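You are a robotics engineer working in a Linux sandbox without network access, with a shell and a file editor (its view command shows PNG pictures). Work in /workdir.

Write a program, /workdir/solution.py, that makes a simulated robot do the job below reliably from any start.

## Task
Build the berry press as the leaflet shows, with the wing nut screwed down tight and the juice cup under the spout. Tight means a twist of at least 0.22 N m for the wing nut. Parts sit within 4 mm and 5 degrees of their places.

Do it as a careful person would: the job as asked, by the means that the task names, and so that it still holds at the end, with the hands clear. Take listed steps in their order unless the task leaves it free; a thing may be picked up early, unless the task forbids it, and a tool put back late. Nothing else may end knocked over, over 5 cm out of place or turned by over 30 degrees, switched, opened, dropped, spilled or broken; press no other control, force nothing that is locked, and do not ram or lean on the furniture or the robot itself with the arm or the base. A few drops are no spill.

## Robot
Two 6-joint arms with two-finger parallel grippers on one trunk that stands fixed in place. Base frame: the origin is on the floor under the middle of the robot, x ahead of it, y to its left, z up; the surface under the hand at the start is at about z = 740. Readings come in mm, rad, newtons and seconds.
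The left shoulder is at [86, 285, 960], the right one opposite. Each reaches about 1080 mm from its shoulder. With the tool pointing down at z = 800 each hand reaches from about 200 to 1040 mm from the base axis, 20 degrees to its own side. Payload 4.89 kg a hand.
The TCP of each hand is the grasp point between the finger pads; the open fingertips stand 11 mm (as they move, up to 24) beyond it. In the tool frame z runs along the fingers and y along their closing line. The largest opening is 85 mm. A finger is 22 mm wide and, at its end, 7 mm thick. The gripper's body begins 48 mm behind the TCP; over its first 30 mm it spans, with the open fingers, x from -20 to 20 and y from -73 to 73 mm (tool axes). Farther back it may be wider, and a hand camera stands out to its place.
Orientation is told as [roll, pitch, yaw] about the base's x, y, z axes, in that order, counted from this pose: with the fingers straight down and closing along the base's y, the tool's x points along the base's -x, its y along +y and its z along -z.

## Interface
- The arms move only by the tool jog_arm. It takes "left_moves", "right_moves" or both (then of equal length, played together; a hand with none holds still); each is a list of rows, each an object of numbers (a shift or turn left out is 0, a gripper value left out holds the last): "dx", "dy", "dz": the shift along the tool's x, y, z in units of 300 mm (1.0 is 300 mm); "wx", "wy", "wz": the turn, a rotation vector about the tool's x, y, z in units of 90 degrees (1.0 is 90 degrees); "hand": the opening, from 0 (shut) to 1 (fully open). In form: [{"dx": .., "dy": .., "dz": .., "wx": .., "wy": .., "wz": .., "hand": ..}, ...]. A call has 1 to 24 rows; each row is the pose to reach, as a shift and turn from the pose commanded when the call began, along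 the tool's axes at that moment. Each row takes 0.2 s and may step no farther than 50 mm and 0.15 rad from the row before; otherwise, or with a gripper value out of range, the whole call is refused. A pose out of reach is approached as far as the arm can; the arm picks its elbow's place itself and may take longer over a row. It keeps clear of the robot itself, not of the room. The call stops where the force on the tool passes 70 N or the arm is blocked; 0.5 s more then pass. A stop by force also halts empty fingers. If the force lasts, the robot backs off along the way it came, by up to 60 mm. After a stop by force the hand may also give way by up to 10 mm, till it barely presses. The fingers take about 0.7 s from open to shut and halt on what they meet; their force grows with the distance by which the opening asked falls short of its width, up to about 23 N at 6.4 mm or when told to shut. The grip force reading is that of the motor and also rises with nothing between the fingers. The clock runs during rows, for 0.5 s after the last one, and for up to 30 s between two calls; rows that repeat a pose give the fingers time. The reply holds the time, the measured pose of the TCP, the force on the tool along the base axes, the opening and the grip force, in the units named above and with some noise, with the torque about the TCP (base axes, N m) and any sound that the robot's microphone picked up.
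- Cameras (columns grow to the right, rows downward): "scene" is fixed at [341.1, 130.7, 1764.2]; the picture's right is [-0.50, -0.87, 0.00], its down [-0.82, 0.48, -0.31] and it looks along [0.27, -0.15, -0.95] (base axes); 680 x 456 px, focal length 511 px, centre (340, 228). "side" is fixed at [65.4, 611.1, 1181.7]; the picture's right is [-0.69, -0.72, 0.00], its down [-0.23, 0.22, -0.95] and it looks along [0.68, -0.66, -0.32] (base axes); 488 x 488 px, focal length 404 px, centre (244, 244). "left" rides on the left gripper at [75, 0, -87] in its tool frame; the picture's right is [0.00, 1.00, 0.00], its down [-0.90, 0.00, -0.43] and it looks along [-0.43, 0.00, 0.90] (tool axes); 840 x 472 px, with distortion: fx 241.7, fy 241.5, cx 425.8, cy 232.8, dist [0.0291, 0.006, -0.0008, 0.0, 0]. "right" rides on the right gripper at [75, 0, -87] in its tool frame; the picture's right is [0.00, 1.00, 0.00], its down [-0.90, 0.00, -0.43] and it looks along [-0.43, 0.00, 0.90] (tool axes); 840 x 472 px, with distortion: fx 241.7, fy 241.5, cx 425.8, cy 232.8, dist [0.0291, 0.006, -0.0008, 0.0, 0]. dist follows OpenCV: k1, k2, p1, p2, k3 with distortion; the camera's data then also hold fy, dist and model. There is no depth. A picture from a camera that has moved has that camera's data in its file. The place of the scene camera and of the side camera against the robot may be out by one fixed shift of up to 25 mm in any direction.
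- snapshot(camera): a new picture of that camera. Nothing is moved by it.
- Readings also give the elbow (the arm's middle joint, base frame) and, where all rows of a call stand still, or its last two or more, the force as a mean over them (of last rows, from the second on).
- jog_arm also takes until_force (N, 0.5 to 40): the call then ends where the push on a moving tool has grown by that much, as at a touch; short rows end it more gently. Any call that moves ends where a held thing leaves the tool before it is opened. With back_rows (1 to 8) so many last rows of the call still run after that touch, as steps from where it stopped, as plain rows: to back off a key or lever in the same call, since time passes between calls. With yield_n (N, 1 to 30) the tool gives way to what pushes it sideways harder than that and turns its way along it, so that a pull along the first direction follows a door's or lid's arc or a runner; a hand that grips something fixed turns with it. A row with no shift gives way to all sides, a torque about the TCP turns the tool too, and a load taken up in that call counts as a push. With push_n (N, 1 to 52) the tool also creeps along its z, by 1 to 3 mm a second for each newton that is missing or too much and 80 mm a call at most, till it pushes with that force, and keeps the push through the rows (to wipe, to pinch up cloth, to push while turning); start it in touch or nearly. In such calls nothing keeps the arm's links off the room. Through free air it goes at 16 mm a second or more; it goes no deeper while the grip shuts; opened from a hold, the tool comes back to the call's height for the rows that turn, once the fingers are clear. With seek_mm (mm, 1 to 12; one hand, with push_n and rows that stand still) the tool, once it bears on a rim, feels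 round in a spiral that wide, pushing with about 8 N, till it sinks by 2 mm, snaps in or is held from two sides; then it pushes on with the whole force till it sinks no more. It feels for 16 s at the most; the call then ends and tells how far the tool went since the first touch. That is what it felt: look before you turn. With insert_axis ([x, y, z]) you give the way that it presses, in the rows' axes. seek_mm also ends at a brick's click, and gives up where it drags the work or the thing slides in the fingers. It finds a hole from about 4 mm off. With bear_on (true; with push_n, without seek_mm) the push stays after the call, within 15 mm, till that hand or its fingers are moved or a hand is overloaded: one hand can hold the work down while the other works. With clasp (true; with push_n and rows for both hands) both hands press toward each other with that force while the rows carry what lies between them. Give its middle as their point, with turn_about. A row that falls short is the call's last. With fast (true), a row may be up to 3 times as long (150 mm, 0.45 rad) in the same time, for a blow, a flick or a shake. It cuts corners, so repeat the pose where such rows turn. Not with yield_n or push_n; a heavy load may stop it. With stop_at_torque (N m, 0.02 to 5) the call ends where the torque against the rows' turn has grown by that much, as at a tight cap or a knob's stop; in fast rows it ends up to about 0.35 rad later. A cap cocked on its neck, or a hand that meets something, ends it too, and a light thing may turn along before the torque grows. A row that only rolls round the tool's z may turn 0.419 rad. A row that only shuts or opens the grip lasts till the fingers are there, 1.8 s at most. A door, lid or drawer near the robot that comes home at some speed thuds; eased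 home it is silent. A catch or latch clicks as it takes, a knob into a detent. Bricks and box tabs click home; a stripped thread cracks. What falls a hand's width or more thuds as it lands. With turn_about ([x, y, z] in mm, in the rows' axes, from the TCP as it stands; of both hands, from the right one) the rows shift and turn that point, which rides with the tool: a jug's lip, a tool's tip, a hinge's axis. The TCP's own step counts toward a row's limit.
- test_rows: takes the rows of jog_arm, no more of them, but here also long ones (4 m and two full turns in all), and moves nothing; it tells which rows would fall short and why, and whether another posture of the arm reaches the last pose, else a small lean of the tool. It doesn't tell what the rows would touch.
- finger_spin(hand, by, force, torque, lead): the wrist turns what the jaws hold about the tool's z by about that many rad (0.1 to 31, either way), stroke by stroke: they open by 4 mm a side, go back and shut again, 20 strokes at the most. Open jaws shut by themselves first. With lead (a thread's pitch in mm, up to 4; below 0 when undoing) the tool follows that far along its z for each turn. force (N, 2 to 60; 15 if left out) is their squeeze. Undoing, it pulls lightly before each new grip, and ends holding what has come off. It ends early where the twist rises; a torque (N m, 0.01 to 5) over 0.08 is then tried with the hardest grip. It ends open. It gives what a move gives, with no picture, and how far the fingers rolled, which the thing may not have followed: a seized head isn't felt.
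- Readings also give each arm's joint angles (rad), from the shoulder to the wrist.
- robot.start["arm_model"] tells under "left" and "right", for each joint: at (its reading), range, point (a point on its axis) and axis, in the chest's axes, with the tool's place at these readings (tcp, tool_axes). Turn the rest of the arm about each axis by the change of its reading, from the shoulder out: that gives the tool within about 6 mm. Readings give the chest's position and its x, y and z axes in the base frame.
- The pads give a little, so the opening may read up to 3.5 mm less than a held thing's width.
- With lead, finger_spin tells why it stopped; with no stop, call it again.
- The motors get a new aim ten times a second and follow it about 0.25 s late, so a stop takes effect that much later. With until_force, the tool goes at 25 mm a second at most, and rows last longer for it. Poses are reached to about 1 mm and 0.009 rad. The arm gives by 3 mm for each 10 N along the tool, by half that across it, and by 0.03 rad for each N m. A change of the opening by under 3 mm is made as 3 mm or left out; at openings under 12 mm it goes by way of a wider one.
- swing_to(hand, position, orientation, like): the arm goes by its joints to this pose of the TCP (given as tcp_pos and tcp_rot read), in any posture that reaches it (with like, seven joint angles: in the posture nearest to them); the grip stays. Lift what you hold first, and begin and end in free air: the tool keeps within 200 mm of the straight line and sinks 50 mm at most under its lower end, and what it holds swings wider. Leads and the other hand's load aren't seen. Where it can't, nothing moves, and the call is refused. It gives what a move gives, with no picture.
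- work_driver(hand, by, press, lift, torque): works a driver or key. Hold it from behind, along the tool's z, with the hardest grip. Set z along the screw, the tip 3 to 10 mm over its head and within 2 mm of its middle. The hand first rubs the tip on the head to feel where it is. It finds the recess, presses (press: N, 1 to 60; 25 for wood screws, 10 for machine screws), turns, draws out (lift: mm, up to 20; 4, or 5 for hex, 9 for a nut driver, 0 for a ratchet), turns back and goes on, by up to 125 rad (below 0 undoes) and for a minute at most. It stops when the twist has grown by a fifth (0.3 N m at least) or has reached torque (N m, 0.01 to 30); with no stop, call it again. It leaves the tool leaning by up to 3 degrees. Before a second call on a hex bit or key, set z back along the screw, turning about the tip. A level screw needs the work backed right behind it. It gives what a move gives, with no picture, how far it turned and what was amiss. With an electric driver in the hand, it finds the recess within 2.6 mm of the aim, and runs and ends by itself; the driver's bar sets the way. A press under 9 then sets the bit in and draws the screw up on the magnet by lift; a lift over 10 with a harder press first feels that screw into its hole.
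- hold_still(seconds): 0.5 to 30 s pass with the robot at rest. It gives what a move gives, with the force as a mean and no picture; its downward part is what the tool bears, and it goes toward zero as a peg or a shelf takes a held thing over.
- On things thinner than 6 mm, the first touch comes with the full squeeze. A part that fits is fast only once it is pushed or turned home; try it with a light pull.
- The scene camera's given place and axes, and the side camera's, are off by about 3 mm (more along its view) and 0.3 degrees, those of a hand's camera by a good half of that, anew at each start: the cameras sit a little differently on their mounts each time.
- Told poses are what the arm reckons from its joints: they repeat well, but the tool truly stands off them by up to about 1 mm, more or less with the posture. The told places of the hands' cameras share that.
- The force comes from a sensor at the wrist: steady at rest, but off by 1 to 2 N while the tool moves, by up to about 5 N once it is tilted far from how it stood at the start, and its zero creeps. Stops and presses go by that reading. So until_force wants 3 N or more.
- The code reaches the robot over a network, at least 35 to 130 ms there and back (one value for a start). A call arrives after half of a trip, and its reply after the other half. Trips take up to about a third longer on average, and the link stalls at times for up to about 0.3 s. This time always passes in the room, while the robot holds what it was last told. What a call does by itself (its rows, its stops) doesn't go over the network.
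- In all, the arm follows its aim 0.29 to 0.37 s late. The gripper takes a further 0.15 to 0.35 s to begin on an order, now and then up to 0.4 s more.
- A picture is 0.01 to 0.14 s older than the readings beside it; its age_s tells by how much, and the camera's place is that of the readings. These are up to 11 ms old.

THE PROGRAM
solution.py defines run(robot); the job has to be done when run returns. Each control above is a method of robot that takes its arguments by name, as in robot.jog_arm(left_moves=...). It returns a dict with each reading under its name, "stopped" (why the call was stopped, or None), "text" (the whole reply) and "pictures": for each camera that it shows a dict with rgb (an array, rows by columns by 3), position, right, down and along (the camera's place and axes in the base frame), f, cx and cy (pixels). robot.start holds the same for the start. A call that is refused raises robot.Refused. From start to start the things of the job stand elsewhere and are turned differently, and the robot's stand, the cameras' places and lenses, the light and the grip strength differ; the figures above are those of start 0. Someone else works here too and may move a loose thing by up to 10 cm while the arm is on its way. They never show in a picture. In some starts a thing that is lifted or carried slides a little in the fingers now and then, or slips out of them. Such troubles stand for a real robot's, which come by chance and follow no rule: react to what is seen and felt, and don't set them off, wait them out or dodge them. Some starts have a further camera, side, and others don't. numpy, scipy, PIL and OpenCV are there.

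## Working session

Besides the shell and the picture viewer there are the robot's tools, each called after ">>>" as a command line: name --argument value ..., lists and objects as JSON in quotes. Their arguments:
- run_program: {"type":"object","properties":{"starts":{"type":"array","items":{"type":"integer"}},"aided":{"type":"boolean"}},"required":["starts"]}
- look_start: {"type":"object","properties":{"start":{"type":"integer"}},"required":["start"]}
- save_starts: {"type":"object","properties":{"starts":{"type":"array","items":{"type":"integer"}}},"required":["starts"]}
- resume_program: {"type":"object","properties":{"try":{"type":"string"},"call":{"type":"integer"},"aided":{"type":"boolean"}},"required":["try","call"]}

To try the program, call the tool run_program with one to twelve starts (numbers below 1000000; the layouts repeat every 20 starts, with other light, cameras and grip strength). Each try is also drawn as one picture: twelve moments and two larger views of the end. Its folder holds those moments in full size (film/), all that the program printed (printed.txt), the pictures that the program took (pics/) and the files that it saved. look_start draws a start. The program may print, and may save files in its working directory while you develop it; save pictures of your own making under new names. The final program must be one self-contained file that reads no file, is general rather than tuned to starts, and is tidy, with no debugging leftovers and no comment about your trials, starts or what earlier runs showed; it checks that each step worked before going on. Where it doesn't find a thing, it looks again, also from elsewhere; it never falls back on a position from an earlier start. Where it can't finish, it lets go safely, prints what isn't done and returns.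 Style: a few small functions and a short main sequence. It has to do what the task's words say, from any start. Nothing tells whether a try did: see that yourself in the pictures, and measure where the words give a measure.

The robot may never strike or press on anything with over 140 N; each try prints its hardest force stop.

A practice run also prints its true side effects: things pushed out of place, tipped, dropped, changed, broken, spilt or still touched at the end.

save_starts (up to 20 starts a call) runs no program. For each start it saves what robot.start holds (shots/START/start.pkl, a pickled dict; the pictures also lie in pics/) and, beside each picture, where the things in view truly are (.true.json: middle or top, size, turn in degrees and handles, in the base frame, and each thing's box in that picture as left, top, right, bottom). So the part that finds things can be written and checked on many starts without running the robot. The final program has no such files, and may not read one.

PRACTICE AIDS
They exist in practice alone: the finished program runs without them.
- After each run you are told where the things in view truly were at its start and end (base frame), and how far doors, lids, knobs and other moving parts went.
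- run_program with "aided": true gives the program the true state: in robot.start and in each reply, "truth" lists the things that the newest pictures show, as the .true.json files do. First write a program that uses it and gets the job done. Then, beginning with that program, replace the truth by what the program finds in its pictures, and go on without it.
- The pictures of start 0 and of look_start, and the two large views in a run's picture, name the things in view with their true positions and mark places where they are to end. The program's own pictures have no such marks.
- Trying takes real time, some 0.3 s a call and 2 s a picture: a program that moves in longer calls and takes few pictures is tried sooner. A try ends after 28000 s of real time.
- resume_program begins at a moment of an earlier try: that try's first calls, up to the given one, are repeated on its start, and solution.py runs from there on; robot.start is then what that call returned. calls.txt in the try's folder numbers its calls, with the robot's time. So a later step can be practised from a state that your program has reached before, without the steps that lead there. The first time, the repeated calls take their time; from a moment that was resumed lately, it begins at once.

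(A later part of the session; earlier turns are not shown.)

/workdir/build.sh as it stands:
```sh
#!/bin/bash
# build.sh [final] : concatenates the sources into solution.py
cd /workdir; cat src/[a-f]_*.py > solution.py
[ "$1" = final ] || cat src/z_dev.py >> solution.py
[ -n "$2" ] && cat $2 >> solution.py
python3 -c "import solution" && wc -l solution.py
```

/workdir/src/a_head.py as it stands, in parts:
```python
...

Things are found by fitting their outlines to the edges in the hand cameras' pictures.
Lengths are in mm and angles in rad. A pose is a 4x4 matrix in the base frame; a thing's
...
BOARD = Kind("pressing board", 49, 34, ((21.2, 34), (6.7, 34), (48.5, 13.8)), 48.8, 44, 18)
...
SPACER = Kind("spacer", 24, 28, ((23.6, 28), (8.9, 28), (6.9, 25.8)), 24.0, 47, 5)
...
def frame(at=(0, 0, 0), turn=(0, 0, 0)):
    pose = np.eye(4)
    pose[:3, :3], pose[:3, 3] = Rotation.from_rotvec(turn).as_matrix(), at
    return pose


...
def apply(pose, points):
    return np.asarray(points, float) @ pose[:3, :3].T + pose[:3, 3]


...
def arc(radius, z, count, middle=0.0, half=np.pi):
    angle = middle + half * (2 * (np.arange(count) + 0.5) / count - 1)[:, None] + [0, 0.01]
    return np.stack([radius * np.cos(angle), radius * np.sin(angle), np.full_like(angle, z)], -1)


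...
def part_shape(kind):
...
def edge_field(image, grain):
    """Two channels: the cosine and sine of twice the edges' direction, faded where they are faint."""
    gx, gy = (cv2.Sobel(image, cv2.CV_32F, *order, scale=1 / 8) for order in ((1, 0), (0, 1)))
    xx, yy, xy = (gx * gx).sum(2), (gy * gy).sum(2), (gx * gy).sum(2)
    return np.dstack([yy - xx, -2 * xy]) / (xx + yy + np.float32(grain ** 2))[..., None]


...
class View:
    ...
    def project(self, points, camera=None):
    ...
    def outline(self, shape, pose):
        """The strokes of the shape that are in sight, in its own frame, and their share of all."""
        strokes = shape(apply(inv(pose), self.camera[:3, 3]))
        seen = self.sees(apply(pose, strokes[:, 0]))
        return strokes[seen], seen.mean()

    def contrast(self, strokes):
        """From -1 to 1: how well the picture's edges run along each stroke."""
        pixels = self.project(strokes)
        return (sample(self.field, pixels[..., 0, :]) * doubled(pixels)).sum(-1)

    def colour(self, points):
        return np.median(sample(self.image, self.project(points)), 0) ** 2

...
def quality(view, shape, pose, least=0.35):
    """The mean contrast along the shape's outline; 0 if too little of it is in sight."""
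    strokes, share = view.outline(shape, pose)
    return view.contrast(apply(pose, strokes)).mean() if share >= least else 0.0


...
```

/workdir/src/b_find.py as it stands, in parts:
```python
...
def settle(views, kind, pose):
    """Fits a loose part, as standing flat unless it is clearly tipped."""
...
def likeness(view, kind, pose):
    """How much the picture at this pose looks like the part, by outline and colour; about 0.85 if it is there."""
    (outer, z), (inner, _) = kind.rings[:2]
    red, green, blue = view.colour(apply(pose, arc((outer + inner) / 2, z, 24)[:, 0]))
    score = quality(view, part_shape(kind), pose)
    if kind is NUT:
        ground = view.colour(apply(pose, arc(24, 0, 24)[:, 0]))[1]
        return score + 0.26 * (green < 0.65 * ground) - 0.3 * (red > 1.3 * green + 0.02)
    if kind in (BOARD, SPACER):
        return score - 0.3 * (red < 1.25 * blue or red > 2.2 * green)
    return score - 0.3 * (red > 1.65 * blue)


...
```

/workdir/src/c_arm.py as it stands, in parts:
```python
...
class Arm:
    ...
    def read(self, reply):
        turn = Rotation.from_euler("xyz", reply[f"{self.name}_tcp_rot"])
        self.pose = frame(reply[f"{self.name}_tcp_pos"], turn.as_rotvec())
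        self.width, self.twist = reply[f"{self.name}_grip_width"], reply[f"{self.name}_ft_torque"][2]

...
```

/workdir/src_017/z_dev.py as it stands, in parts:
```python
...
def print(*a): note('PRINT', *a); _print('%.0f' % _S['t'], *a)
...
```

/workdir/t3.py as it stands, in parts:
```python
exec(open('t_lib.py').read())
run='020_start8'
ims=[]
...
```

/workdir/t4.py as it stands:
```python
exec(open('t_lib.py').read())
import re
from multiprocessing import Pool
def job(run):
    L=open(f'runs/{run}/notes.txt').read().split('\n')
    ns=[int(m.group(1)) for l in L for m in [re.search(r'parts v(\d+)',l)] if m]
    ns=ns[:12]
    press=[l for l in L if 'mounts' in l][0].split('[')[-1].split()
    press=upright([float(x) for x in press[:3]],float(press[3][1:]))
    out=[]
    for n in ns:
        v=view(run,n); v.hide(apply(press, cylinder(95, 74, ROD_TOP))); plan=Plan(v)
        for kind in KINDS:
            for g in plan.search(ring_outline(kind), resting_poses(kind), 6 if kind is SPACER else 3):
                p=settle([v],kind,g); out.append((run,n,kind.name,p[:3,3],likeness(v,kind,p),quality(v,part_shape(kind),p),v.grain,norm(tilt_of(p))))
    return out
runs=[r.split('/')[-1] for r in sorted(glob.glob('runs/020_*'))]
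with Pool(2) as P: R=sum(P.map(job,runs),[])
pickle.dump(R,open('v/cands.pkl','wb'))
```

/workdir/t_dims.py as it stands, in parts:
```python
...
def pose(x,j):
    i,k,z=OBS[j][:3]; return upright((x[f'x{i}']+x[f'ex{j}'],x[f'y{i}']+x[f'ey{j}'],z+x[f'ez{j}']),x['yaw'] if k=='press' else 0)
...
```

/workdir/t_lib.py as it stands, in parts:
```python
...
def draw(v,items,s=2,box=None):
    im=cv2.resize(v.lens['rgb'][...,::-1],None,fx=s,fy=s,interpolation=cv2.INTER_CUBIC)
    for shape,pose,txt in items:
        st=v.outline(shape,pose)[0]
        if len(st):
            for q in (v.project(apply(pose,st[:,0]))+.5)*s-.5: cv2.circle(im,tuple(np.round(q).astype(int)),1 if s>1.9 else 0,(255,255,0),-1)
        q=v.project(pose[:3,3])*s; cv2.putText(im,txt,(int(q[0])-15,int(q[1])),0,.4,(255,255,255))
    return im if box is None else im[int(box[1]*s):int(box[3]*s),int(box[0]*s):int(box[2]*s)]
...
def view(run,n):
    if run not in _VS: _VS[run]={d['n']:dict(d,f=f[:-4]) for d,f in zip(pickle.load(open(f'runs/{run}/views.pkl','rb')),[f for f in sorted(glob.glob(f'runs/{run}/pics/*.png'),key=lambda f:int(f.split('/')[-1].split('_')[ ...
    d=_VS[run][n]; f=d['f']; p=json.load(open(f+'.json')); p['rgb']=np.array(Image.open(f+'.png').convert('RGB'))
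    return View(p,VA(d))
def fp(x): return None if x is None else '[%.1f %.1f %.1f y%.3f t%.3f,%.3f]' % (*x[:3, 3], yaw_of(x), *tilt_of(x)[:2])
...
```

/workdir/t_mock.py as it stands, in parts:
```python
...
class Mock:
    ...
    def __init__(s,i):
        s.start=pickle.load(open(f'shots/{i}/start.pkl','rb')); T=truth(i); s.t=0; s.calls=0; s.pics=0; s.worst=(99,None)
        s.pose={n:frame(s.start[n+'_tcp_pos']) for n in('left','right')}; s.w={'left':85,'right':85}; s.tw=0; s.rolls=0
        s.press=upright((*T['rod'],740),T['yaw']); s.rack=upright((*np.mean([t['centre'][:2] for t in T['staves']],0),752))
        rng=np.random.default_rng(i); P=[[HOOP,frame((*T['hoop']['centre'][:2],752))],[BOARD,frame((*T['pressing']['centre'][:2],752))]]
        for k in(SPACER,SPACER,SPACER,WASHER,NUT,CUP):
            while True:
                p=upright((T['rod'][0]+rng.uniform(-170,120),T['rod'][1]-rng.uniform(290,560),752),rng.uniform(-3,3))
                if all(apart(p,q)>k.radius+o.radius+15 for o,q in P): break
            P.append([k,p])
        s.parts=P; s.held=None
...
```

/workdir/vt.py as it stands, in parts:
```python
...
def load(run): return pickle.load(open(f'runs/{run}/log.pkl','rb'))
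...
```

```bash
cd /workdir && cat > t5.py <<'EOF'
import pickle,numpy as np,collections
from numpy.linalg import norm
R=pickle.load(open('v/cands.pkl','rb'))
# cluster by the position of the top ring: a candidate is "true" if it belongs to the n best clusters
for kind,cnt in (('pressing board',1),('hoop',1),('spacer',3),('washer',1),('wing nut',1),('cup',1)):
    print(kind)
    for run in sorted({r[0] for r in R}):
        C=sorted([r for r in R if r[0]==run and r[2]==kind],key=lambda r:-r[4]); cl=[]
        for c in C:
            for k in cl:
                if norm(k[0][3][:2]-c[3][:2])<14: k.append(c); break
            else: cl.append([c])
        print('  ',run[4:],'g%.3f'%C[0][6],' | '.join('%s'%' '.join('%.2f'%c[4] for c in k[:4]) for k in cl[:cnt]),'  FALSE',' '.join('%.2f(%d,%d)'%(k[0][4],*k[0][3][:2]) for k in cl[cnt:cnt+3]))
EOF
python3 t5.py
```

```text
pressing board
   start0 g0.015 0.86 0.86   FALSE 0.56(679,-401) 0.48(579,-354)
   start1 g0.018 0.83 0.79   FALSE 0.53(903,-222) 0.46(670,-105) 0.44(909,-239)
   start12 g0.022 0.82 0.79   FALSE 0.51(917,-297) 0.37(968,-298) 0.13(956,-381)
   start15 g0.016 0.88 0.85   FALSE 0.54(852,-253) 0.47(695,-312) 0.43(880,-135)
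   start2 g0.015 0.81 0.78   FALSE 0.46(894,-380) 0.46(862,-288) 0.41(881,-363)
   start3 g0.015 0.85 0.82   FALSE 0.58(469,-385) 0.50(540,-400) 0.36(734,-321)
   start4 g0.016 0.86 0.83   FALSE 0.47(714,-292) 0.42(868,-298) 0.18(874,-395)
   start5 g0.017 0.86 0.83   FALSE 0.54(481,-381) 0.52(594,-372) 0.42(590,-357)
   start6 g0.015 0.85 0.81   FALSE 0.49(741,-343) 0.48(754,-247) 0.47(727,-322)
   start7 g0.018 0.85 0.83   FALSE 0.51(709,-381) 0.47(784,-161) 0.44(720,-288)
   start8 g0.028 0.70 0.68 0.65 0.64   FALSE 0.53(763,-387) 0.44(846,-376) 0.44(656,-261)
   start9 g0.015 0.87 0.85   FALSE 0.51(746,-317) 0.50(902,-323) 0.43(892,-307)
hoop
   start0 g0.015 0.95 0.88 0.42 0.33   FALSE 0.08(642,-157)
   start1 g0.019 0.94 0.88   FALSE 0.08(754,-12) -0.05(718,-17)
   start12 g0.022 0.92 0.92   FALSE 0.08(803,-162) -0.05(745,-273) -0.11(779,-174)
   start15 g0.016 0.93 0.91 0.26   FALSE 0.13(755,-114) 0.11(741,-108)
   start2 g0.015 0.90 0.86   FALSE 0.14(696,-165) 0.06(668,-164) -0.05(713,-162)
   start3 g0.015 0.94 0.92   FALSE 0.14(543,-161) -0.01(567,-162) -0.02(510,-158)
   start4 g0.016 0.88 0.83   FALSE 0.11(635,-176) -0.02(802,-573) -0.10(634,-191)
   start5 g0.015 0.93 0.92   FALSE 0.31(543,-159) -0.09(514,-163)
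   start6 g0.015 0.93 0.89   FALSE 0.12(542,-116) -0.01(506,-117)
   start7 g0.018 0.06 0.05   FALSE -0.03(656,-157) -0.08(715,-158)
   start8 g0.028 0.95 0.93 0.89 0.85   FALSE 0.33(979,-23) 0.30(963,225) 0.26(983,185)
   start9 g0.015 0.92 0.91   FALSE 0.15(755,-110) -0.04(718,-111)
spacer
   start0 g0.017 0.95 0.92 0.92 | 0.90 | 0.89   FALSE 0.86(648,-165) 0.42(566,-159) 0.39(733,-283)
   start1 g0.019 0.93 0.78 | 0.90 | 0.89 0.76 0.76   FALSE 0.82(749,-13) 0.47(663,-20) 0.27(944,-142)
   start12 g0.023 0.84 0.84 | 0.84 0.84 0.82 | 0.83 0.72   FALSE 0.83(800,-161) 0.29(967,-383) 0.06(973,-369)
   start15 g0.016 0.92 0.92 | 0.87 0.67 | 0.83 0.77   FALSE 0.81(748,-113) 0.46(665,-110) 0.38(697,-238)
   start2 g0.015 0.88 0.84 0.83 | 0.88 0.87 0.87 | 0.83 0.71   FALSE 0.82(869,-293) 0.42(616,-157) 0.40(719,-399)
   start3 g0.015 0.95 | 0.94 | 0.87 0.87 0.85   FALSE 0.84(550,-161) 0.50(568,-290) 0.49(478,-169)
   start4 g0.016 0.92 0.83 | 0.89 0.86 | 0.89 0.89 0.86   FALSE 0.83(643,-170) 0.35(882,-398) 0.18(702,-368)
   start5 g0.017 0.94 0.94 | 0.94 0.92 | 0.87   FALSE 0.68(550,-151) 0.46(466,-157) 0.30(697,-399)
   start6 g0.015 0.95 0.90 0.89 | 0.92 0.90 0.90 | 0.91 0.90   FALSE 0.80(550,-118) 0.44(554,-219)
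   start7 g0.015 0.95 0.91 0.91 | 0.94 0.93 | 0.92 0.91   FALSE 0.81(699,-160) 0.50(624,-169) 0.28(781,-362)
   start8 g0.027 0.90 0.87 0.87 0.87 | 0.89 0.89 0.84 0.76 | 0.82 0.80 0.80 0.78   FALSE 0.69(650,-162) 0.61(937,6) 0.46(583,-364)
   start9 g0.015 0.95 0.95 | 0.94 0.94 0.92 | 0.92 0.89   FALSE 0.83(750,-111) 0.40(670,-107) 0.27(816,-345)
washer
   start0 g0.017 0.93 0.86   FALSE 0.46(559,-154) 0.11(579,-361) 0.05(643,-115)
   start1 g0.018 0.93 0.89 0.89   FALSE 0.48(663,-10) 0.21(922,-246)
   start12 g0.023 0.89 0.73   FALSE 0.55(991,-303) 0.42(873,-358) 0.15(1001,-320)
   start15 g0.016 0.86   FALSE 0.48(661,-112) 0.25(950,-315) 0.23(870,-275)
   start2 g0.015 0.95 0.69 0.66   FALSE 0.45(620,-156) 0.26(914,-387)
   start3 g0.015 0.97 0.81   FALSE 0.47(473,-155) 0.23(755,-329) 0.14(772,-347)
   start4 g0.017 0.89 0.88   FALSE 0.52(830,-319) 0.38(709,-376) 0.27(890,-300)
   start5 g0.017 0.94 0.88 0.88   FALSE 0.48(466,-159) 0.13(592,-375)
   start6 g0.015 0.89 0.88   FALSE 0.60(758,-339) 0.50(776,-256) 0.27(769,-243)
   start7 g0.015 0.93 0.86   FALSE 0.43(615,-155) 0.19(796,-151) 0.10(712,-392)
   start8 g0.028 0.92 0.92 0.73 0.64   FALSE 0.45(949,4) 0.42(578,-315) 0.26(766,-399)
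   start9 g0.015 0.92 0.79 0.79   FALSE 0.58(912,-324) 0.41(666,-102) 0.16(922,-339)
wing nut
   start0 g0.015 1.13 0.96 0.86 0.76   FALSE 0.37(728,-283) 0.22(668,-395)
   start1 g0.018 1.00 0.89   FALSE 0.40(937,-133) 0.16(671,-108)
   start12 g0.023 0.74 0.68   FALSE 0.53(992,-303) 0.10(916,-301)
   start15 g0.017 1.11 0.96 0.95   FALSE 0.37(786,-329) 0.30(863,-266) 0.25(851,-252)
   start2 g0.015 0.78 0.61   FALSE 0.27(867,-291) 0.22(803,-367) 0.07(900,-381)
   start3 g0.015 1.07 0.99   FALSE 0.27(561,-283) 0.19(540,-392) 0.11(758,-329)
   start4 g0.016 0.76 0.66   FALSE 0.28(889,-402) 0.26(892,-301) 0.21(723,-295)
   start5 g0.017 0.95 0.87 0.82   FALSE 0.42(702,-402) 0.33(700,-386) 0.23(589,-369)
   start6 g0.015 1.07   FALSE 0.42(750,-338) 0.39(769,-247) 0.26(596,-281)
   start7 g0.015 0.96 0.91 0.85   FALSE 0.28(698,-377) 0.16(788,-164)
   start8 g0.028 0.99 0.96 0.93 0.90   FALSE 0.38(946,-51) 0.32(788,369) 0.27(644,282)
   start9 g0.015 0.99 0.84 0.78   FALSE 0.28(770,-251) 0.24(741,-322) 0.07(781,-263)
cup
   start0 g0.015 0.94 0.94 0.93 0.92   FALSE 0.28(706,-46)
   start1 g0.018 0.96 0.96 0.94 0.93   FALSE 0.27(804,-239) 0.20(805,100)
   start12 g0.023 0.91 0.91 0.91 0.91   FALSE 0.37(873,-43) 0.23(858,-60)
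   start15 g0.016 0.93 0.92 0.92 0.85   FALSE 0.21(800,15)
   start2 g0.015 0.93 0.93 0.92   FALSE 0.36(790,-363) 0.23(854,-290) 0.20(694,-159)
   start3 g0.015 0.96 0.95 0.95   FALSE 0.33(750,-331) 0.25(608,-48) 0.03(543,-160)
   start4 g0.017 0.91 0.89 0.86 0.83   FALSE 0.31(756,-68) 0.09(703,-296)
   start5 g0.017 0.91   FALSE 0.61(480,-361) 0.34(589,-347) 0.32(591,-73)
   start6 g0.015 0.78   FALSE 0.77(748,-243) 0.68(485,-317) 0.31(616,-19)
   start7 g0.018 0.88 0.85   FALSE 0.26(788,-165) 0.20(779,-152) 0.11(721,-279)
   start8 g0.027 0.90 0.90 0.89 0.85   FALSE 0.36(751,-397) 0.29(921,4) 0.28(551,-281)
   start9 g0.015 0.91 0.88 0.88   FALSE 0.27(761,-9) 0.21(763,-253) 0.10(765,-236)
```

```bash
cd /workdir && cat > t6.py <<'EOF'
exec(open('t_lib.py').read())
import os
for i in sorted(map(int,os.listdir('shots'))):
    s=pickle.load(open(f'shots/{i}/start.pkl','rb')); o=[]
    for c in('left','right'):
        rgb=s['pictures'][c]['rgb']; im=cv2.GaussianBlur(np.sqrt(rgb.astype(np.float32)/255),(0,0),.6)
        o+=['%.3f (%d)'%(2.5*np.median(norm(np.diff(im,axis=0),axis=2)),rgb.mean())]
    print(i,*o,end=' | ')
print()
run='020_start8'
for sig in(.6,.8,1.0):
  o=[]
  for n in (39,41,49,68,70):
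    v=view(run,n)
    v.image = cv2.GaussianBlur(np.sqrt(v.lens["rgb"].astype(np.float32) / 255), (0, 0), sig)
    v.grain = max(0.012, 2.5 * np.median(norm(np.diff(v.image, axis=0), axis=2))); v.field = edge_field(v.image, v.grain)
    p=settle([v],BOARD,frame((646,-161.5,752))); q=settle([v],SPACER,frame((654,-255,752)));f=settle([v],BOARD,frame((763,-387,740)))
    o+=['%.2f %.2f %.2f|'%(quality(v,part_shape(BOARD),p),quality(v,part_shape(SPACER),q),quality(v,part_shape(BOARD),f))]
  print(sig,round(v.grain,3),*o)
EOF
python3 t6.py; grep -n "parts" runs/020_start7/notes.txt runs/017_start7/notes.txt | cut -c1-420 | head
```

```text
0 0.012 (73) 0.018 (77) | 1 0.017 (76) 0.021 (65) | 2 0.021 (86) 0.015 (84) | 3 0.012 (70) 0.015 (74) | 4 0.013 (78) 0.018 (78) | 5 0.015 (95) 0.018 (91) | 6 0.025 (86) 0.016 (77) | 7 0.018 (71) 0.020 (75) | 8 0.027 (73) 0.030 (62) | 9 0.015 (73) 0.015 (65) | 10 0.027 (60) 0.031 (63) | 11 0.013 (83) 0.019 (84) | 12 0.026 (85) 0.025 (99) | 13 0.016 (69) 0.021 (65) | 14 0.011 (79) 0.015 (96) | 15 0.017 (71) 0.016 (66) | 16 0.024 (71) 0.021 (66) | 17 0.017 (71) 0.028 (80) | 18 0.017 (81) 0.015 (71) | 19 0.016 (87) 0.016 (77) | 
0.6 0.027 0.61 0.84 0.39| 0.61 0.89 0.35| 0.70 0.89 0.33| 0.65 0.76 0.00| 0.62 0.78 0.37|
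0.8 0.02 0.65 0.86 0.42| 0.66 0.91 0.37| 0.71 0.90 0.41| 0.69 0.79 0.00| 0.67 0.82 0.40|
1.0 0.017 0.67 0.87 0.44| 0.68 0.92 0.40| 0.72 0.91 0.17| 0.71 0.81 0.00| 0.71 0.85 0.44|
runs/020_start7/notes.txt:5:  35   60.8   parts v35 pres[696.5 -161.5 752.0 y0.000 t0.000,0.000] 0.85 spac[711.2 -376.9 740.0 y0.001 t0.000,0.000] 0.94 spac[714.6 -284.8 752.0 y0.000 t0.000,0.000] 0.91 wing[616.1 -158.6 752.0 y1.561 t0.000,0.000] 0.91 spac[786.9 -164.6 752.0 y-0.000 t0.000,0.000] 0.91 cup[615.9 -352.6 745.1 y0.000 t0.319,-0.009] 0.88 wash[798.0 -374.4 740.0 y-0.000 t0.000,0.000] 0.86
runs/020_start7/notes.txt:6:  39   66.7   parts v39 pres[696.2 -161.8 752.0 y0.000 t0.000,0.000] 0.83 wing[608.3 -156.8 752.5 y1.461 t0.144,0.377] 0.96 spac[713.7 -285.0 752.0 y-0.000 t0.000,0.000] 0.95 wash[798.2 -374.7 740.0 y-0.000 t0.000,0.000] 0.93 spac[710.6 -377.1 740.0 y0.000 t0.000,0.000] 0.93 spac[786.2 -164.9 752.0 y-0.000 t0.000,0.000] 0.92
runs/017_start7/notes.txt:6:  35   60.5   parts v35 pres[696.8 -161.6 752.0 y0.000 t0.000,0.000] 0.85 spac[711.1 -377.1 740.0 y0.001 t0.000,0.000] 0.94 spac[714.7 -284.8 752.0 y-0.010 t0.000,0.000] 0.92 spac[787.2 -164.9 752.0 y-0.000 t0.000,0.000] 0.91 cup[615.8 -352.7 744.6 y0.000 t0.317,-0.011] 0.91 wash[793.1 -372.8 752.0 y0.000 t0.000,0.000] 0.88 wing[616.4 -158.5 752.0 y1.561 t0.000,0.000] 0.85
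runs/017_start7/notes.txt:7:  37   64.8   parts v37 pres[696.7 -161.6 752.0 y0.000 t0.000,0.000] 0.82 spac[713.8 -284.9 752.0 y0.000 t0.000,0.000] 0.94 spac[786.7 -165.0 752.0 y-0.000 t0.000,0.000] 0.93 wash[798.1 -374.8 740.0 y0.000 t0.000,0.000] 0.93 spac[710.4 -376.8 740.0 y0.000 t0.000,0.000] 0.93 wing[616.0 -158.9 752.0 y1.365 t0.000,0.000] 0.83
```

```bash
cd /workdir && python3 - <<'EOF'
import re
p='src/b_find.py'; s=open(p).read()
s=s.replace('''    if kind in (BOARD, SPACER):
        return score - 0.3''','''    if kind is BOARD:  # a spacer looks like its hub, but has no disc of the same wood round it
        disc = view.colour(apply(pose, arc(35, 14, 24)[:, 0]))
        score += 0.16 if abs(np.log(disc[0] / disc[1] * green / red)) < 0.13 else -0.05
    if kind in (BOARD, SPACER):
        return score - 0.3''')
open(p,'w').write(s)
EOF
python3 t4.py; python3 t5.py | head -13; cat > t7.py <<'EOF'
exec(open('t_lib.py').read())
R=pickle.load(open('v/cands.pkl','rb'))
o=[];f=[]
for r in R:
    if r[2]=='pressing board' and r[5]>.42 and r[7]<.01:
        v=view(r[0],r[1]); pose=frame(r[3]); c=v.colour(apply(pose, arc(14,34,24)[:,0])); d=v.colour(apply(pose, arc(35,14,24)[:,0]))
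        (o if r[5]>.6 else f).append(round(float(np.log(d[0]/d[1]*c[1]/c[0])),2))
print(sorted(o)); print(sorted(f))
EOF
python3 t7.py
```

```text
pressing board
   start0 g0.015 1.02 1.02   FALSE 0.51(679,-401) 0.43(579,-354)
   start1 g0.018 0.99 0.95   FALSE 0.48(903,-222) 0.41(670,-105) 0.39(909,-239)
   start12 g0.022 0.98 0.95   FALSE 0.67(917,-297) 0.53(968,-298) 0.08(956,-381)
   start15 g0.016 1.04 1.01   FALSE 0.70(852,-253) 0.59(880,-135) 0.42(695,-312)
   start2 g0.015 0.97 0.94   FALSE 0.41(894,-380) 0.41(862,-288) 0.36(881,-363)
   start3 g0.015 1.01 0.98   FALSE 0.53(469,-385) 0.45(540,-400) 0.31(734,-321)
   start4 g0.016 1.02 0.99   FALSE 0.58(868,-298) 0.42(714,-292) 0.34(874,-395)
   start5 g0.017 1.02 0.99   FALSE 0.49(481,-381) 0.47(594,-372) 0.37(590,-357)
   start6 g0.015 1.01 0.97   FALSE 0.63(749,-244) 0.44(741,-343) 0.42(727,-322)
   start7 g0.018 1.01 0.99   FALSE 0.46(709,-381) 0.42(784,-161) 0.39(720,-288)
   start8 g0.028 0.86 0.84 0.81 0.80   FALSE 0.49(783,-186) 0.48(763,-387) 0.40(721,395)
   start9 g0.015 1.03 1.01   FALSE 0.46(746,-317) 0.45(902,-323) 0.38(892,-307)
[-0.06, -0.04, -0.03, -0.03, -0.03, -0.01, -0.01, -0.01, 0.0, 0.0, 0.0, 0.0, 0.0, -0.0, 0.01, 0.01, 0.01, 0.01, 0.02, 0.02, 0.02, 0.03, 0.03, 0.03, 0.03, 0.03, 0.04, 0.06]
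[-0.65, -0.61, -0.58, -0.58, -0.58, -0.58, -0.53, -0.5, -0.48, -0.38, -0.37, -0.3, -0.28, -0.24, -0.15, -0.03, -0.02]
```

```bash
cd /workdir && cat > t7.py <<'EOF'
exec(open('t_lib.py').read())
R=pickle.load(open('v/cands.pkl','rb'))
ims=[]
for r in R:
    if r[2]=='pressing board' and .56<r[4]<.75:
        v=view(r[0],r[1]); pose=settle([v],BOARD,frame(r[3])); c=v.colour(apply(pose, arc(14,34,24)[:,0])); d=v.colour(apply(pose, arc(35,14,24)[:,0]))
        print(r[:2],fp(pose),c.round(2),d.round(2),[ '%.2f'%v.contrast(apply(pose,arc(r,z,30))).mean() for r,z in BOARD.rings], v.outline(part_shape(BOARD),pose)[1])
        c=v.project(pose[:3,3]); b=(max(0,c[0]-60),max(0,c[1]-60),max(0,c[0]-60)+120,max(0,c[1]-60)+120)
        ims+=[cv2.resize(draw(v,[(part_shape(BOARD),pose,'')],3,b),(300,300))]
cv2.imwrite('v/a.png',np.hstack(ims))
EOF
python3 t7.py
```

```text
('020_start12', 36) [912.3 -297.3 752.0 y0.000 t0.000,0.000] [0.8  0.6  0.46] [0.77 0.63 0.41] ['0.27', '0.06', '0.17'] 1.0
('020_start15', 36) [862.4 -253.0 740.0 y-0.000 t0.000,0.000] [0.61 0.46 0.35] [0.75 0.63 0.46] ['0.20', '-0.18', '0.17'] 1.0
('020_start15', 44) [855.0 -255.1 740.0 y-0.000 t0.000,0.000] [0.77 0.6  0.46] [0.78 0.62 0.45] ['0.38', '0.94', '0.30'] 1.0
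('020_start15', 44) [893.9 -139.1 740.0 y0.000 t0.000,0.000] [0.81 0.7  0.52] [0.83 0.71 0.51] ['0.24', '0.07', '0.64'] 0.9325842696629213
('020_start4', 39) [868.3 -298.3 752.0 y0.000 t0.000,0.000] [0.65 0.46 0.35] [0.54 0.4  0.29] ['0.62', '0.86', '0.13'] 0.8202247191011236
('020_start6', 40) [749.2 -244.9 752.0 y-0.000 t0.000,0.000] [0.87 0.7  0.58] [0.75 0.62 0.49] ['0.77', '0.80', '0.21'] 1.0
```

View /workdir/v/a.png

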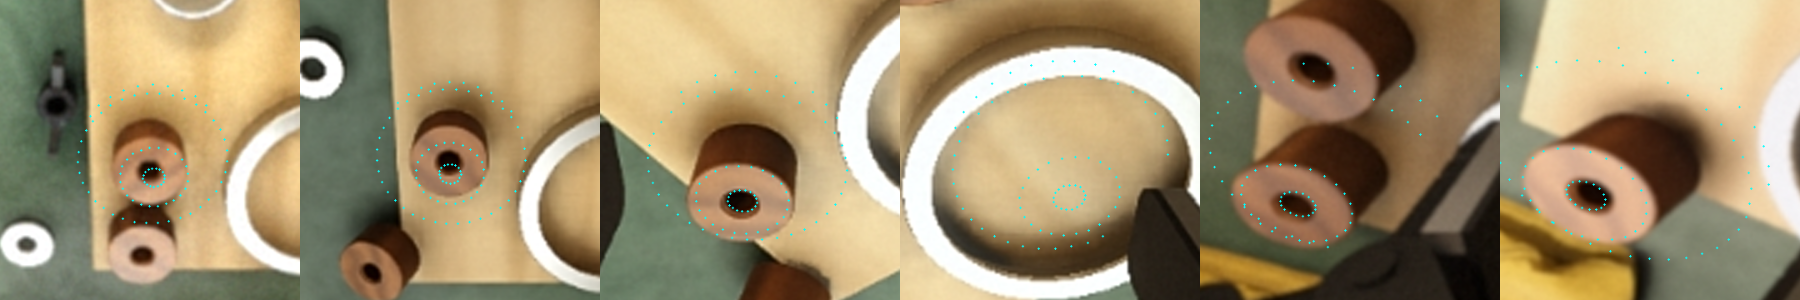

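```bash
cd /workdir && python3 - <<'EOF'
p='src/b_find.py'; s=open(p).read()
s=s.replace('''has no disc of the same wood round it''','''has no disc of dark wood round it''')
s=s.replace('''        score += 0.16 if abs(np.log(disc[0] / disc[1] * green / red)) < 0.13 else -0.05
''','''        score += 0.16 * (disc[0] / disc[1] > max(1.45, 0.9 * red / green))
''')
open(p,'w').write(s)
EOF
python3 t4.py; python3 t5.py | head -13; ./build.sh; grep -h "DROP\|stray\|RADIUS" runs/020_start*/notes.txt | cut -c1-230
```

```text
pressing board
   start0 g0.015 1.02 1.02   FALSE 0.56(679,-401) 0.48(579,-354)
   start1 g0.018 0.99 0.95   FALSE 0.53(903,-222) 0.46(670,-105) 0.44(909,-239)
   start12 g0.022 0.98 0.95   FALSE 0.51(917,-297) 0.37(968,-298) 0.13(956,-381)
   start15 g0.016 1.04 1.01   FALSE 0.54(852,-253) 0.47(695,-312) 0.43(880,-135)
   start2 g0.015 0.97 0.94   FALSE 0.46(894,-380) 0.46(862,-288) 0.41(881,-363)
   start3 g0.015 1.01 0.98   FALSE 0.58(469,-385) 0.50(540,-400) 0.36(734,-321)
   start4 g0.016 1.02 0.99   FALSE 0.47(714,-292) 0.42(868,-298) 0.18(874,-395)
   start5 g0.017 1.02 0.99   FALSE 0.54(481,-381) 0.52(594,-372) 0.42(590,-357)
   start6 g0.015 1.01 0.97   FALSE 0.49(741,-343) 0.48(754,-247) 0.47(727,-322)
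   start7 g0.018 1.01 0.99   FALSE 0.51(709,-381) 0.47(784,-161) 0.44(720,-288)
   start8 g0.028 0.86 0.84 0.81 0.80   FALSE 0.53(763,-387) 0.44(846,-376) 0.44(656,-261)
   start9 g0.015 1.03 1.01   FALSE 0.51(746,-317) 0.50(902,-323) 0.43(892,-307)
1203 solution.py
  31   52.8 RADIUS 106
 142  242.2 DROP [-91.8 52.1 842.1 y1.054 t-0.002,-0.002] [136, 138, 140, 142] [727.3 125.2 740.0 y-1.565 t0.000,0.000] [710.7 339.6 752.0 y-0.000 t0.000,0.000] 7 4
 159  266.2 DROP [50.7 92.9 843.0 y-0.250 t-0.006,-0.002] [153, 155, 157, 159] [727.3 125.2 740.0 y-1.565 t0.000,0.000] [710.7 339.6 752.0 y-0.000 t0.000,0.000] 6 4
 159  266.2    stray [84. 57.] r 101 {'name': 'stave', 'centre': [811.0, 182.0, 748.0], 'size': [10.0, 22.0, 110.0], 'yaw': -117.0, 'tilt': 90, 'foot_top_z': [740.0, 756.0]}
 176  294.0 DROP [-103.1 19.3 841.5 y-1.318 t0.004,-0.004] [170, 172, 174, 176] [727.3 125.2 740.0 y-1.565 t0.000,0.000] [710.7 339.6 752.0 y-0.000 t0.000,0.000] 5 4
 176  294.0    stray [-163.   26.] r 165 {'name': 'stave', 'centre': [564.0, 151.0, 759.0], 'size': [10.0, 22.0, 110.0], 'yaw': 137.0, 'tilt': 75, 'foot_top_z': [740.0, 779.0]}
 176  294.0    stray [-116.   27.] r 119 {'name': 'stave', 'centre': [611.0, 152.0, 751.0], 'size': [10.0, 22.0, 110.0], 'yaw': -43.0, 'tilt': 90, 'foot_top_z': [740.0, 762.0]}
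 176  294.0    stray [84. 57.] r 101 {'name': 'stave', 'centre': [811.0, 182.0, 748.0], 'size': [10.0, 22.0, 110.0], 'yaw': -117.0, 'tilt': 90, 'foot_top_z': [740.0, 756.0]}
 176  294.0    stray [-164.   26.] r 166 {'name': 'stave', 'centre': [563.0, 151.0, 759.0], 'size': [10.0, 22.0, 110.0], 'yaw': 137.0, 'tilt': 75, 'foot_top_z': [740.0, 779.0]}
 176  294.0    stray [-168.   25.] r 170 {'name': 'stave', 'centre': [559.0, 150.0, 759.0], 'size': [10.0, 22.0, 110.0], 'yaw': 136.0, 'tilt': 75, 'foot_top_z': [740.0, 778.0]}
 176  294.0    stray [-172.   24.] r 174 {'name': 'stave', 'centre': [555.0, 149.0, 758.0], 'size': [10.0, 22.0, 110.0], 'yaw': 137.0, 'tilt': 75, 'foot_top_z': [740.0, 777.0]}
 176  294.0    stray [-172.   25.] r 174 {'name': 'stave', 'centre': [555.0, 150.0, 758.0], 'size': [10.0, 22.0, 110.0], 'yaw': 137.0, 'tilt': 76, 'foot_top_z': [740.0, 777.0]}
  32   57.9 RADIUS 106
  77  137.3 DROP [-69.7 100.1 841.6 y0.002 t0.004,-0.001] [71, 73, 75, 77] [851.1 262.7 740.0 y-1.749 t0.000,0.000] [810.7 489.7 752.0 y-0.002 t0.000,0.000] 11 0
  77  137.3    stray [-88.  47.] r 100 {'name': 'stave', 'centre': [763.0, 310.0, 749.0], 'size': [10.0, 22.0, 110.0], 'yaw': -19.0, 'tilt': 86, 'foot_top_z': [740.0, 757.0]}
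  94  160.7 DROP [4.6 106.1 841.7 y-0.213 t0.009,0.001] [88, 90, 92, 94] [851.1 262.7 740.0 y-1.749 t0.000,0.000] [810.7 489.7 752.0 y-0.002 t0.000,0.000] 10 0
  94  160.7    stray [-88.  47.] r 100 {'name': 'stave', 'centre': [763.0, 310.0, 749.0], 'size': [10.0, 22.0, 110.0], 'yaw': -19.0, 'tilt': 86, 'foot_top_z': [740.0, 757.0]}
 111  185.1 DROP [-35.5 99.2 842.7 y0.349 t-0.003,-0.002] [105, 107, 109, 111] [851.1 262.7 740.0 y-1.749 t0.000,0.000] [810.7 489.7 752.0 y-0.002 t0.000,0.000] 9 0
 111  185.1    stray [-88.  47.] r 100 {'name': 'stave', 'centre': [763.0, 310.0, 749.0], 'size': [10.0, 22.0, 110.0], 'yaw': -19.0, 'tilt': 86, 'foot_top_z': [740.0, 757.0]}
  32   57.0 RADIUS 106
 127  216.9 DROP [78.5 71.2 842.3 y-0.834 t-0.017,-0.050] [121, 123, 125, 127] [850.6 107.9 740.0 y-1.358 t0.000,0.000] [857.4 344.6 752.0 y0.023 t0.000,0.000] 8 3
 144  242.5 DROP [-73.2 77.4 841.2 y0.784 t0.004,-0.004] [138, 140, 142, 144] [850.6 107.9 740.0 y-1.358 t0.000,0.000] [857.4 344.6 752.0 y0.023 t0.000,0.000] 7 3
 161  266.2 DROP [85.8 139.6 792.5 y0.019 t-0.002,-0.002] [155, 157, 159, 161] [850.6 107.9 740.0 y-1.358 t0.000,0.000] [857.4 344.6 752.0 y0.023 t0.000,0.000] 6 3
  32   53.6 RADIUS 78
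  78  128.7 DROP [-89.7 139.7 842.3 y-0.017 t-0.003,-0.002] [72, 74, 76, 78] [827.8 182.5 740.0 y-1.600 t0.000,0.000] [812.0 389.8 752.0 y-0.000 t0.000,0.000] 11 0
  94  149.8 DROP [-16.1 138.4 842.5 y-0.021 t-0.005,-0.001] [88, 90, 92, 94] [827.8 182.5 740.0 y-1.600 t0.000,0.000] [812.0 389.8 752.0 y-0.000 t0.000,0.000] 10 0
  94  149.8    stray [ 38. 154.] r 159 {'name': 'stave', 'centre': [866.0, 337.0, 781.0], 'size': [10.0, 22.0, 110.0], 'yaw': 178.0, 'tilt': 90, 'foot_top_z': [776.0, 786.0]}
  94  149.8    stray [ 59. 188.] r 198 {'name': 'stave', 'centre': [887.0, 371.0, 807.0], 'size': [10.0, 22.0, 110.0], 'yaw': -90.0, 'tilt': 4, 'foot_top_z': [752.0, 862.0]}
 111  173.5 DROP [-33.0 69.2 841.7 y0.463 t-0.003,0.002] [105, 107, 109, 111] [827.8 182.5 740.0 y-1.600 t0.000,0.000] [812.0 389.8 752.0 y-0.000 t0.000,0.000] 9 0
 111  173.5    stray [ 38. 154.] r 159 {'name': 'stave', 'centre': [866.0, 337.0, 781.0], 'size': [10.0, 22.0, 110.0], 'yaw': -161.0, 'tilt': 90, 'foot_top_z': [776.0, 786.0]}
 111  173.5    stray [ 59. 188.] r 198 {'name': 'stave', 'centre': [887.0, 371.0, 807.0], 'size': [10.0, 22.0, 110.0], 'yaw': -90.0, 'tilt': 4, 'foot_top_z': [752.0, 862.0]}
  31   53.9 RADIUS 78
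  75  127.7 DROP [-13.5 76.7 842.0 y0.173 t0.001,0.003] [69, 71, 73, 75] [767.5 113.2 740.0 y-1.399 t0.000,0.000] [776.4 340.5 752.0 y0.007 t0.000,0.000] 11 0
  75  127.7    stray [-8. 59.] r 59 {'name': 'stave', 'centre': [759.0, 172.0, 854.0], 'size': [10.0, 22.0, 110.0], 'yaw': -80.0, 'tilt': 32, 'foot_top_z': [802.0, 905.0]}
  31   52.6 RADIUS 78
  76  127.8 DROP [-0.1 79.4 841.4 y-0.002 t0.002,0.002] [70, 72, 74, 76] [620.4 125.5 740.0 y-1.574 t0.000,0.000] [611.3 338.7 752.0 y-0.001 t0.000,0.000] 11 0
  76  127.8    stray [-70.  51.] r 87 {'name': 'stave', 'centre': [550.0, 176.0, 826.0], 'size': [10.0, 22.0, 110.0], 'yaw': -37.0, 'tilt': 86, 'foot_top_z': [816.0, 836.0]}
  31   51.4 RADIUS 78
 142  228.8 DROP [-1.6 140.2 832.7 y-0.009 t-0.000,-0.004] [136, 138, 140, 142] [766.1 93.9 740.0 y-1.555 t0.000,0.000] [762.4 339.9 752.0 y0.000 t0.000,0.000] 7 4
 142  228.8    stray [ -3. 136.] r 136 {'name': 'stave', 'centre': [763.0, 230.0, 801.0], 'size': [10.0, 22.0, 110.0], 'yaw': -89.0, 'tilt': 61, 'foot_top_z': [770.0, 833.0]}
 159  252.1 DROP [36.1 69.0 842.5 y-0.201 t-0.001,-0.004] [153, 155, 157, 159] [766.1 93.9 740.0 y-1.555 t0.000,0.000] [762.4 339.9 752.0 y0.000 t0.000,0.000] 6 4
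 159  252.1    stray [ -3. 136.] r 136 {'name': 'stave', 'centre': [763.0, 230.0, 801.0], 'size': [10.0, 22.0, 110.0], 'yaw': -90.0, 'tilt': 61, 'foot_top_z': [770.0, 833.0]}
 159  252.1    stray [ 37. 140.] r 145 {'name': 'stave', 'centre': [803.0, 234.0, 761.0], 'size': [10.0, 22.0, 110.0], 'yaw': 178.0, 'tilt': 79, 'foot_top_z': [740.0, 782.0]}
 176  275.7 DROP [-26.0 72.4 842.8 y-0.085 t-0.004,0.002] [170, 172, 174, 176] [766.1 93.9 740.0 y-1.555 t0.000,0.000] [762.4 339.9 752.0 y0.000 t0.000,0.000] 5 4
 176  275.7    stray [ -3. 136.] r 136 {'name': 'stave', 'centre': [763.0, 230.0, 801.0], 'size': [10.0, 22.0, 110.0], 'yaw': -90.0, 'tilt': 61, 'foot_top_z': [770.0, 833.0]}
 176  275.7    stray [ 37. 140.] r 145 {'name': 'stave', 'centre': [803.0, 234.0, 761.0], 'size': [10.0, 22.0, 110.0], 'yaw': 178.0, 'tilt': 79, 'foot_top_z': [740.0, 782.0]}
  31   53.4 RADIUS 106
 110  185.9 DROP [45.0 95.0 842.6 y0.068 t0.002,-0.004] [104, 106, 108, 110] [596.9 91.0 740.0 y-1.560 t0.000,0.000] [626.5 342.5 752.0 y0.034 t0.000,0.000] 9 2
 127  209.6 DROP [-8.0 105.4 841.0 y-0.066 t0.005,0.003] [121, 123, 125, 127] [596.9 91.0 740.0 y-1.560 t0.000,0.000] [626.5 342.5 752.0 y0.034 t0.000,0.000] 8 2
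 127  209.6    stray [-105.  135.] r 171 {'name': 'stave', 'centre': [492.0, 226.0, 751.0], 'size': [10.0, 22.0, 110.0], 'yaw': -88.0, 'tilt': 90, 'foot_top_z': [740.0, 762.0]}
 144  236.5 DROP [-91.5 51.6 842.1 y1.058 t-0.005,0.001] [138, 140, 142, 144] [596.9 91.0 740.0 y-1.560 t0.000,0.000] [626.5 342.5 752.0 y0.034 t0.000,0.000] 7 2
 144  236.5    stray [-105.  135.] r 171 {'name': 'stave', 'centre': [492.0, 226.0, 751.0], 'size': [10.0, 22.0, 110.0], 'yaw': -88.0, 'tilt': 90, 'foot_top_z': [740.0, 762.0]}
  32   54.9 RADIUS 78
  93  158.3 DROP [-18.4 81.5 841.9 y-0.035 t0.002,-0.000] [87, 89, 91, 93] [652.2 149.5 740.0 y-1.635 t0.000,0.000] [612.7 390.6 752.0 y0.001 t0.000,0.000] 10 1
  93  158.3    stray [-158.  116.] r 196 {'name': 'stave', 'centre': [494.0, 265.0, 745.0], 'size': [10.0, 22.0, 110.0], 'yaw': -77.0, 'tilt': 90, 'foot_top_z': [740.0, 750.0]}
 110  183.1 DROP [-33.6 70.5 841.4 y0.459 t0.003,-0.010] [104, 106, 108, 110] [652.2 149.5 740.0 y-1.635 t0.000,0.000] [612.7 390.6 752.0 y0.001 t0.000,0.000] 9 1
 110  183.1    stray [-158.  116.] r 196 {'name': 'stave', 'centre': [494.0, 265.0, 745.0], 'size': [10.0, 22.0, 110.0], 'yaw': -77.0, 'tilt': 90, 'foot_top_z': [740.0, 750.0]}
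 127  207.2 DROP [-38.1 70.6 841.5 y-0.019 t-0.002,0.000] [121, 123, 125, 127] [652.2 149.5 740.0 y-1.635 t0.000,0.000] [612.7 390.6 752.0 y0.001 t0.000,0.000] 8 1
 127  207.2    stray [-110.  146.] r 183 {'name': 'stave', 'centre': [542.0, 295.0, 775.0], 'size': [10.0, 22.0, 110.0], 'yaw': -90.0, 'tilt': 68, 'foot_top_z': [749.0, 800.0]}
 127  207.2    stray [-159.  102.] r 189 {'name': 'stave', 'centre': [493.0, 251.0, 745.0], 'size': [10.0, 22.0, 110.0], 'yaw': -57.0, 'tilt': 90, 'foot_top_z': [740.0, 750.0]}
  31   54.6 RADIUS 78
 138  227.1 DROP [1.1 139.6 800.9 y0.014 t-0.007,-0.003] [132, 134, 136, 138] [772.9 110.2 740.0 y-1.635 t0.000,0.000] [772.2 338.8 752.0 y-0.000 t0.000,0.000] 7 4
 138  227.1    stray [ 15. 124.] r 125 {'name': 'stave', 'centre': [788.0, 234.0, 775.0], 'size': [10.0, 22.0, 110.0], 'yaw': -168.0, 'tilt': 117, 'foot_top_z': [739.0, 810.0]}
 155  255.0 DROP [77.9 3.5 840.7 y1.386 t0.007,-0.003] [149, 151, 153, 155] [772.9 110.2 740.0 y-1.635 t0.000,0.000] [772.2 338.8 752.0 y-0.000 t0.000,0.000] 6 4
 155  255.0    stray [ 15. 124.] r 125 {'name': 'stave', 'centre': [788.0, 234.0, 775.0], 'size': [10.0, 22.0, 110.0], 'yaw': -168.0, 'tilt': 117, 'foot_top_z': [739.0, 810.0]}
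 155  255.0    stray [132.  41.] r 138 {'name': 'stave', 'centre': [905.0, 151.0, 745.0], 'size': [10.0, 22.0, 110.0], 'yaw': 44.0, 'tilt': 90, 'foot_top_z': [740.0, 750.0]}
 172  279.9 DROP [-25.1 73.2 841.4 y0.035 t0.004,0.004] [166, 168, 170, 172] [772.9 110.2 740.0 y-1.635 t0.000,0.000] [772.2 338.8 752.0 y-0.000 t0.000,0.000] 5 4
 172  279.9    stray [-116.  122.] r 168 {'name': 'stave', 'centre': [657.0, 232.0, 751.0], 'size': [10.0, 22.0, 110.0], 'yaw': 26.0, 'tilt': 90, 'foot_top_z': [740.0, 762.0]}
 172  279.9    stray [ 15. 124.] r 125 {'name': 'stave', 'centre': [788.0, 234.0, 775.0], 'size': [10.0, 22.0, 110.0], 'yaw': -168.0, 'tilt': 117, 'foot_top_z': [739.0, 810.0]}
 172  279.9    stray [132.  41.] r 138 {'name': 'stave', 'centre': [905.0, 151.0, 745.0], 'size': [10.0, 22.0, 110.0], 'yaw': 44.0, 'tilt': 90, 'foot_top_z': [740.0, 750.0]}
  31   53.9 RADIUS 106
 262  486.2 DROP [5.1 104.8 841.2 y-0.234 t0.001,0.006] [256, 258, 260, 262] [710.2 116.2 740.0 y-1.352 t0.000,0.000] [716.9 344.4 752.0 y0.033 t0.000,0.000] 8 3
 262  486.2    stray [-47. 111.] r 120 {'name': 'stave', 'centre': [663.0, 227.0, 753.0], 'size': [10.0, 22.0, 110.0], 'yaw': -88.0, 'tilt': 82, 'foot_top_z': [740.0, 767.0]}
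 279  509.2 DROP [7.4 128.6 842.1 y0.037 t-0.003,-0.005] [273, 275, 277, 279] [710.2 116.2 740.0 y-1.352 t0.000,0.000] [716.9 344.4 752.0 y0.033 t0.000,0.000] 7 3
 279  509.2    stray [-51. 109.] r 120 {'name': 'stave', 'centre': [659.0, 225.0, 753.0], 'size': [10.0, 22.0, 110.0], 'yaw': -88.0, 'tilt': 82, 'foot_top_z': [740.0, 767.0]}
 279  509.2    stray [-109.   58.] r 124 {'name': 'stave', 'centre': [601.0, 174.0, 748.0], 'size': [10.0, 22.0, 110.0], 'yaw': -32.0, 'tilt': 93, 'foot_top_z': [740.0, 756.0]}
 296  537.1 DROP [103.3 23.4 842.0 y-1.354 t0.002,0.000] [290, 292, 294, 296] [710.2 116.2 740.0 y-1.352 t0.000,0.000] [716.9 344.4 752.0 y0.033 t0.000,0.000] 6 3
 296  537.1    stray [-51. 109.] r 120 {'name': 'stave', 'centre': [659.0, 225.0, 753.0], 'size': [10.0, 22.0, 110.0], 'yaw': -88.0, 'tilt': 82, 'foot_top_z': [740.0, 767.0]}
 296  537.1    stray [-109.   58.] r 124 {'name': 'stave', 'centre': [601.0, 174.0, 748.0], 'size': [10.0, 22.0, 110.0], 'yaw': -32.0, 'tilt': 93, 'foot_top_z': [740.0, 756.0]}
  31   53.4 RADIUS 106
 106  170.3 DROP [48.8 94.1 841.9 y0.042 t0.002,-0.002] [100, 102, 104, 106] [788.5 159.9 740.0 y-1.688 t0.000,0.000] [812.0 390.9 752.0 y0.006 t0.000,0.000] 9 2
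 106  170.3    stray [ 98. 211.] r 233 {'name': 'stave', 'centre': [887.0, 371.0, 807.0], 'size': [10.0, 22.0, 110.0], 'yaw': -90.0, 'tilt': 4, 'foot_top_z': [752.0, 862.0]}
 106  170.3    stray [100. 184.] r 210 {'name': 'stave', 'centre': [889.0, 344.0, 824.0], 'size': [10.0, 22.0, 110.0], 'yaw': -84.0, 'tilt': 30, 'foot_top_z': [772.0, 876.0]}
 123  195.4 DROP [80.0 68.7 842.0 y-0.918 t-0.000,0.005] [117, 119, 121, 123] [788.5 159.9 740.0 y-1.688 t0.000,0.000] [812.0 390.9 752.0 y0.006 t0.000,0.000] 8 2
 123  195.4    stray [ 98. 211.] r 233 {'name': 'stave', 'centre': [887.0, 371.0, 807.0], 'size': [10.0, 22.0, 110.0], 'yaw': -90.0, 'tilt': 4, 'foot_top_z': [752.0, 862.0]}
 123  195.4    stray [100. 184.] r 210 {'name': 'stave', 'centre': [889.0, 344.0, 824.0], 'size': [10.0, 22.0, 110.0], 'yaw': -84.0, 'tilt': 30, 'foot_top_z': [772.0, 876.0]}
 140  218.3 DROP [23.3 139.8 821.5 y0.019 t0.000,-0.005] [134, 136, 138, 140] [788.5 159.9 740.0 y-1.688 t0.000,0.000] [812.0 390.9 752.0 y0.006 t0.000,0.000] 7 2
 140  218.3    stray [  9. 145.] r 145 {'name': 'stave', 'centre': [798.0, 305.0, 795.0], 'size': [10.0, 22.0, 110.0], 'yaw': -90.0, 'tilt': 66, 'foot_top_z': [767.0, 823.0]}
 140  218.3    stray [ 98. 211.] r 233 {'name': 'stave', 'centre': [887.0, 371.0, 807.0], 'size': [10.0, 22.0, 110.0], 'yaw': -90.0, 'tilt': 4, 'foot_top_z': [752.0, 862.0]}
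 140  218.3    stray [100. 184.] r 210 {'name': 'stave', 'centre': [889.0, 344.0, 824.0], 'size': [10.0, 22.0, 110.0], 'yaw': -84.0, 'tilt': 30, 'foot_top_z': [772.0, 876.0]}
```

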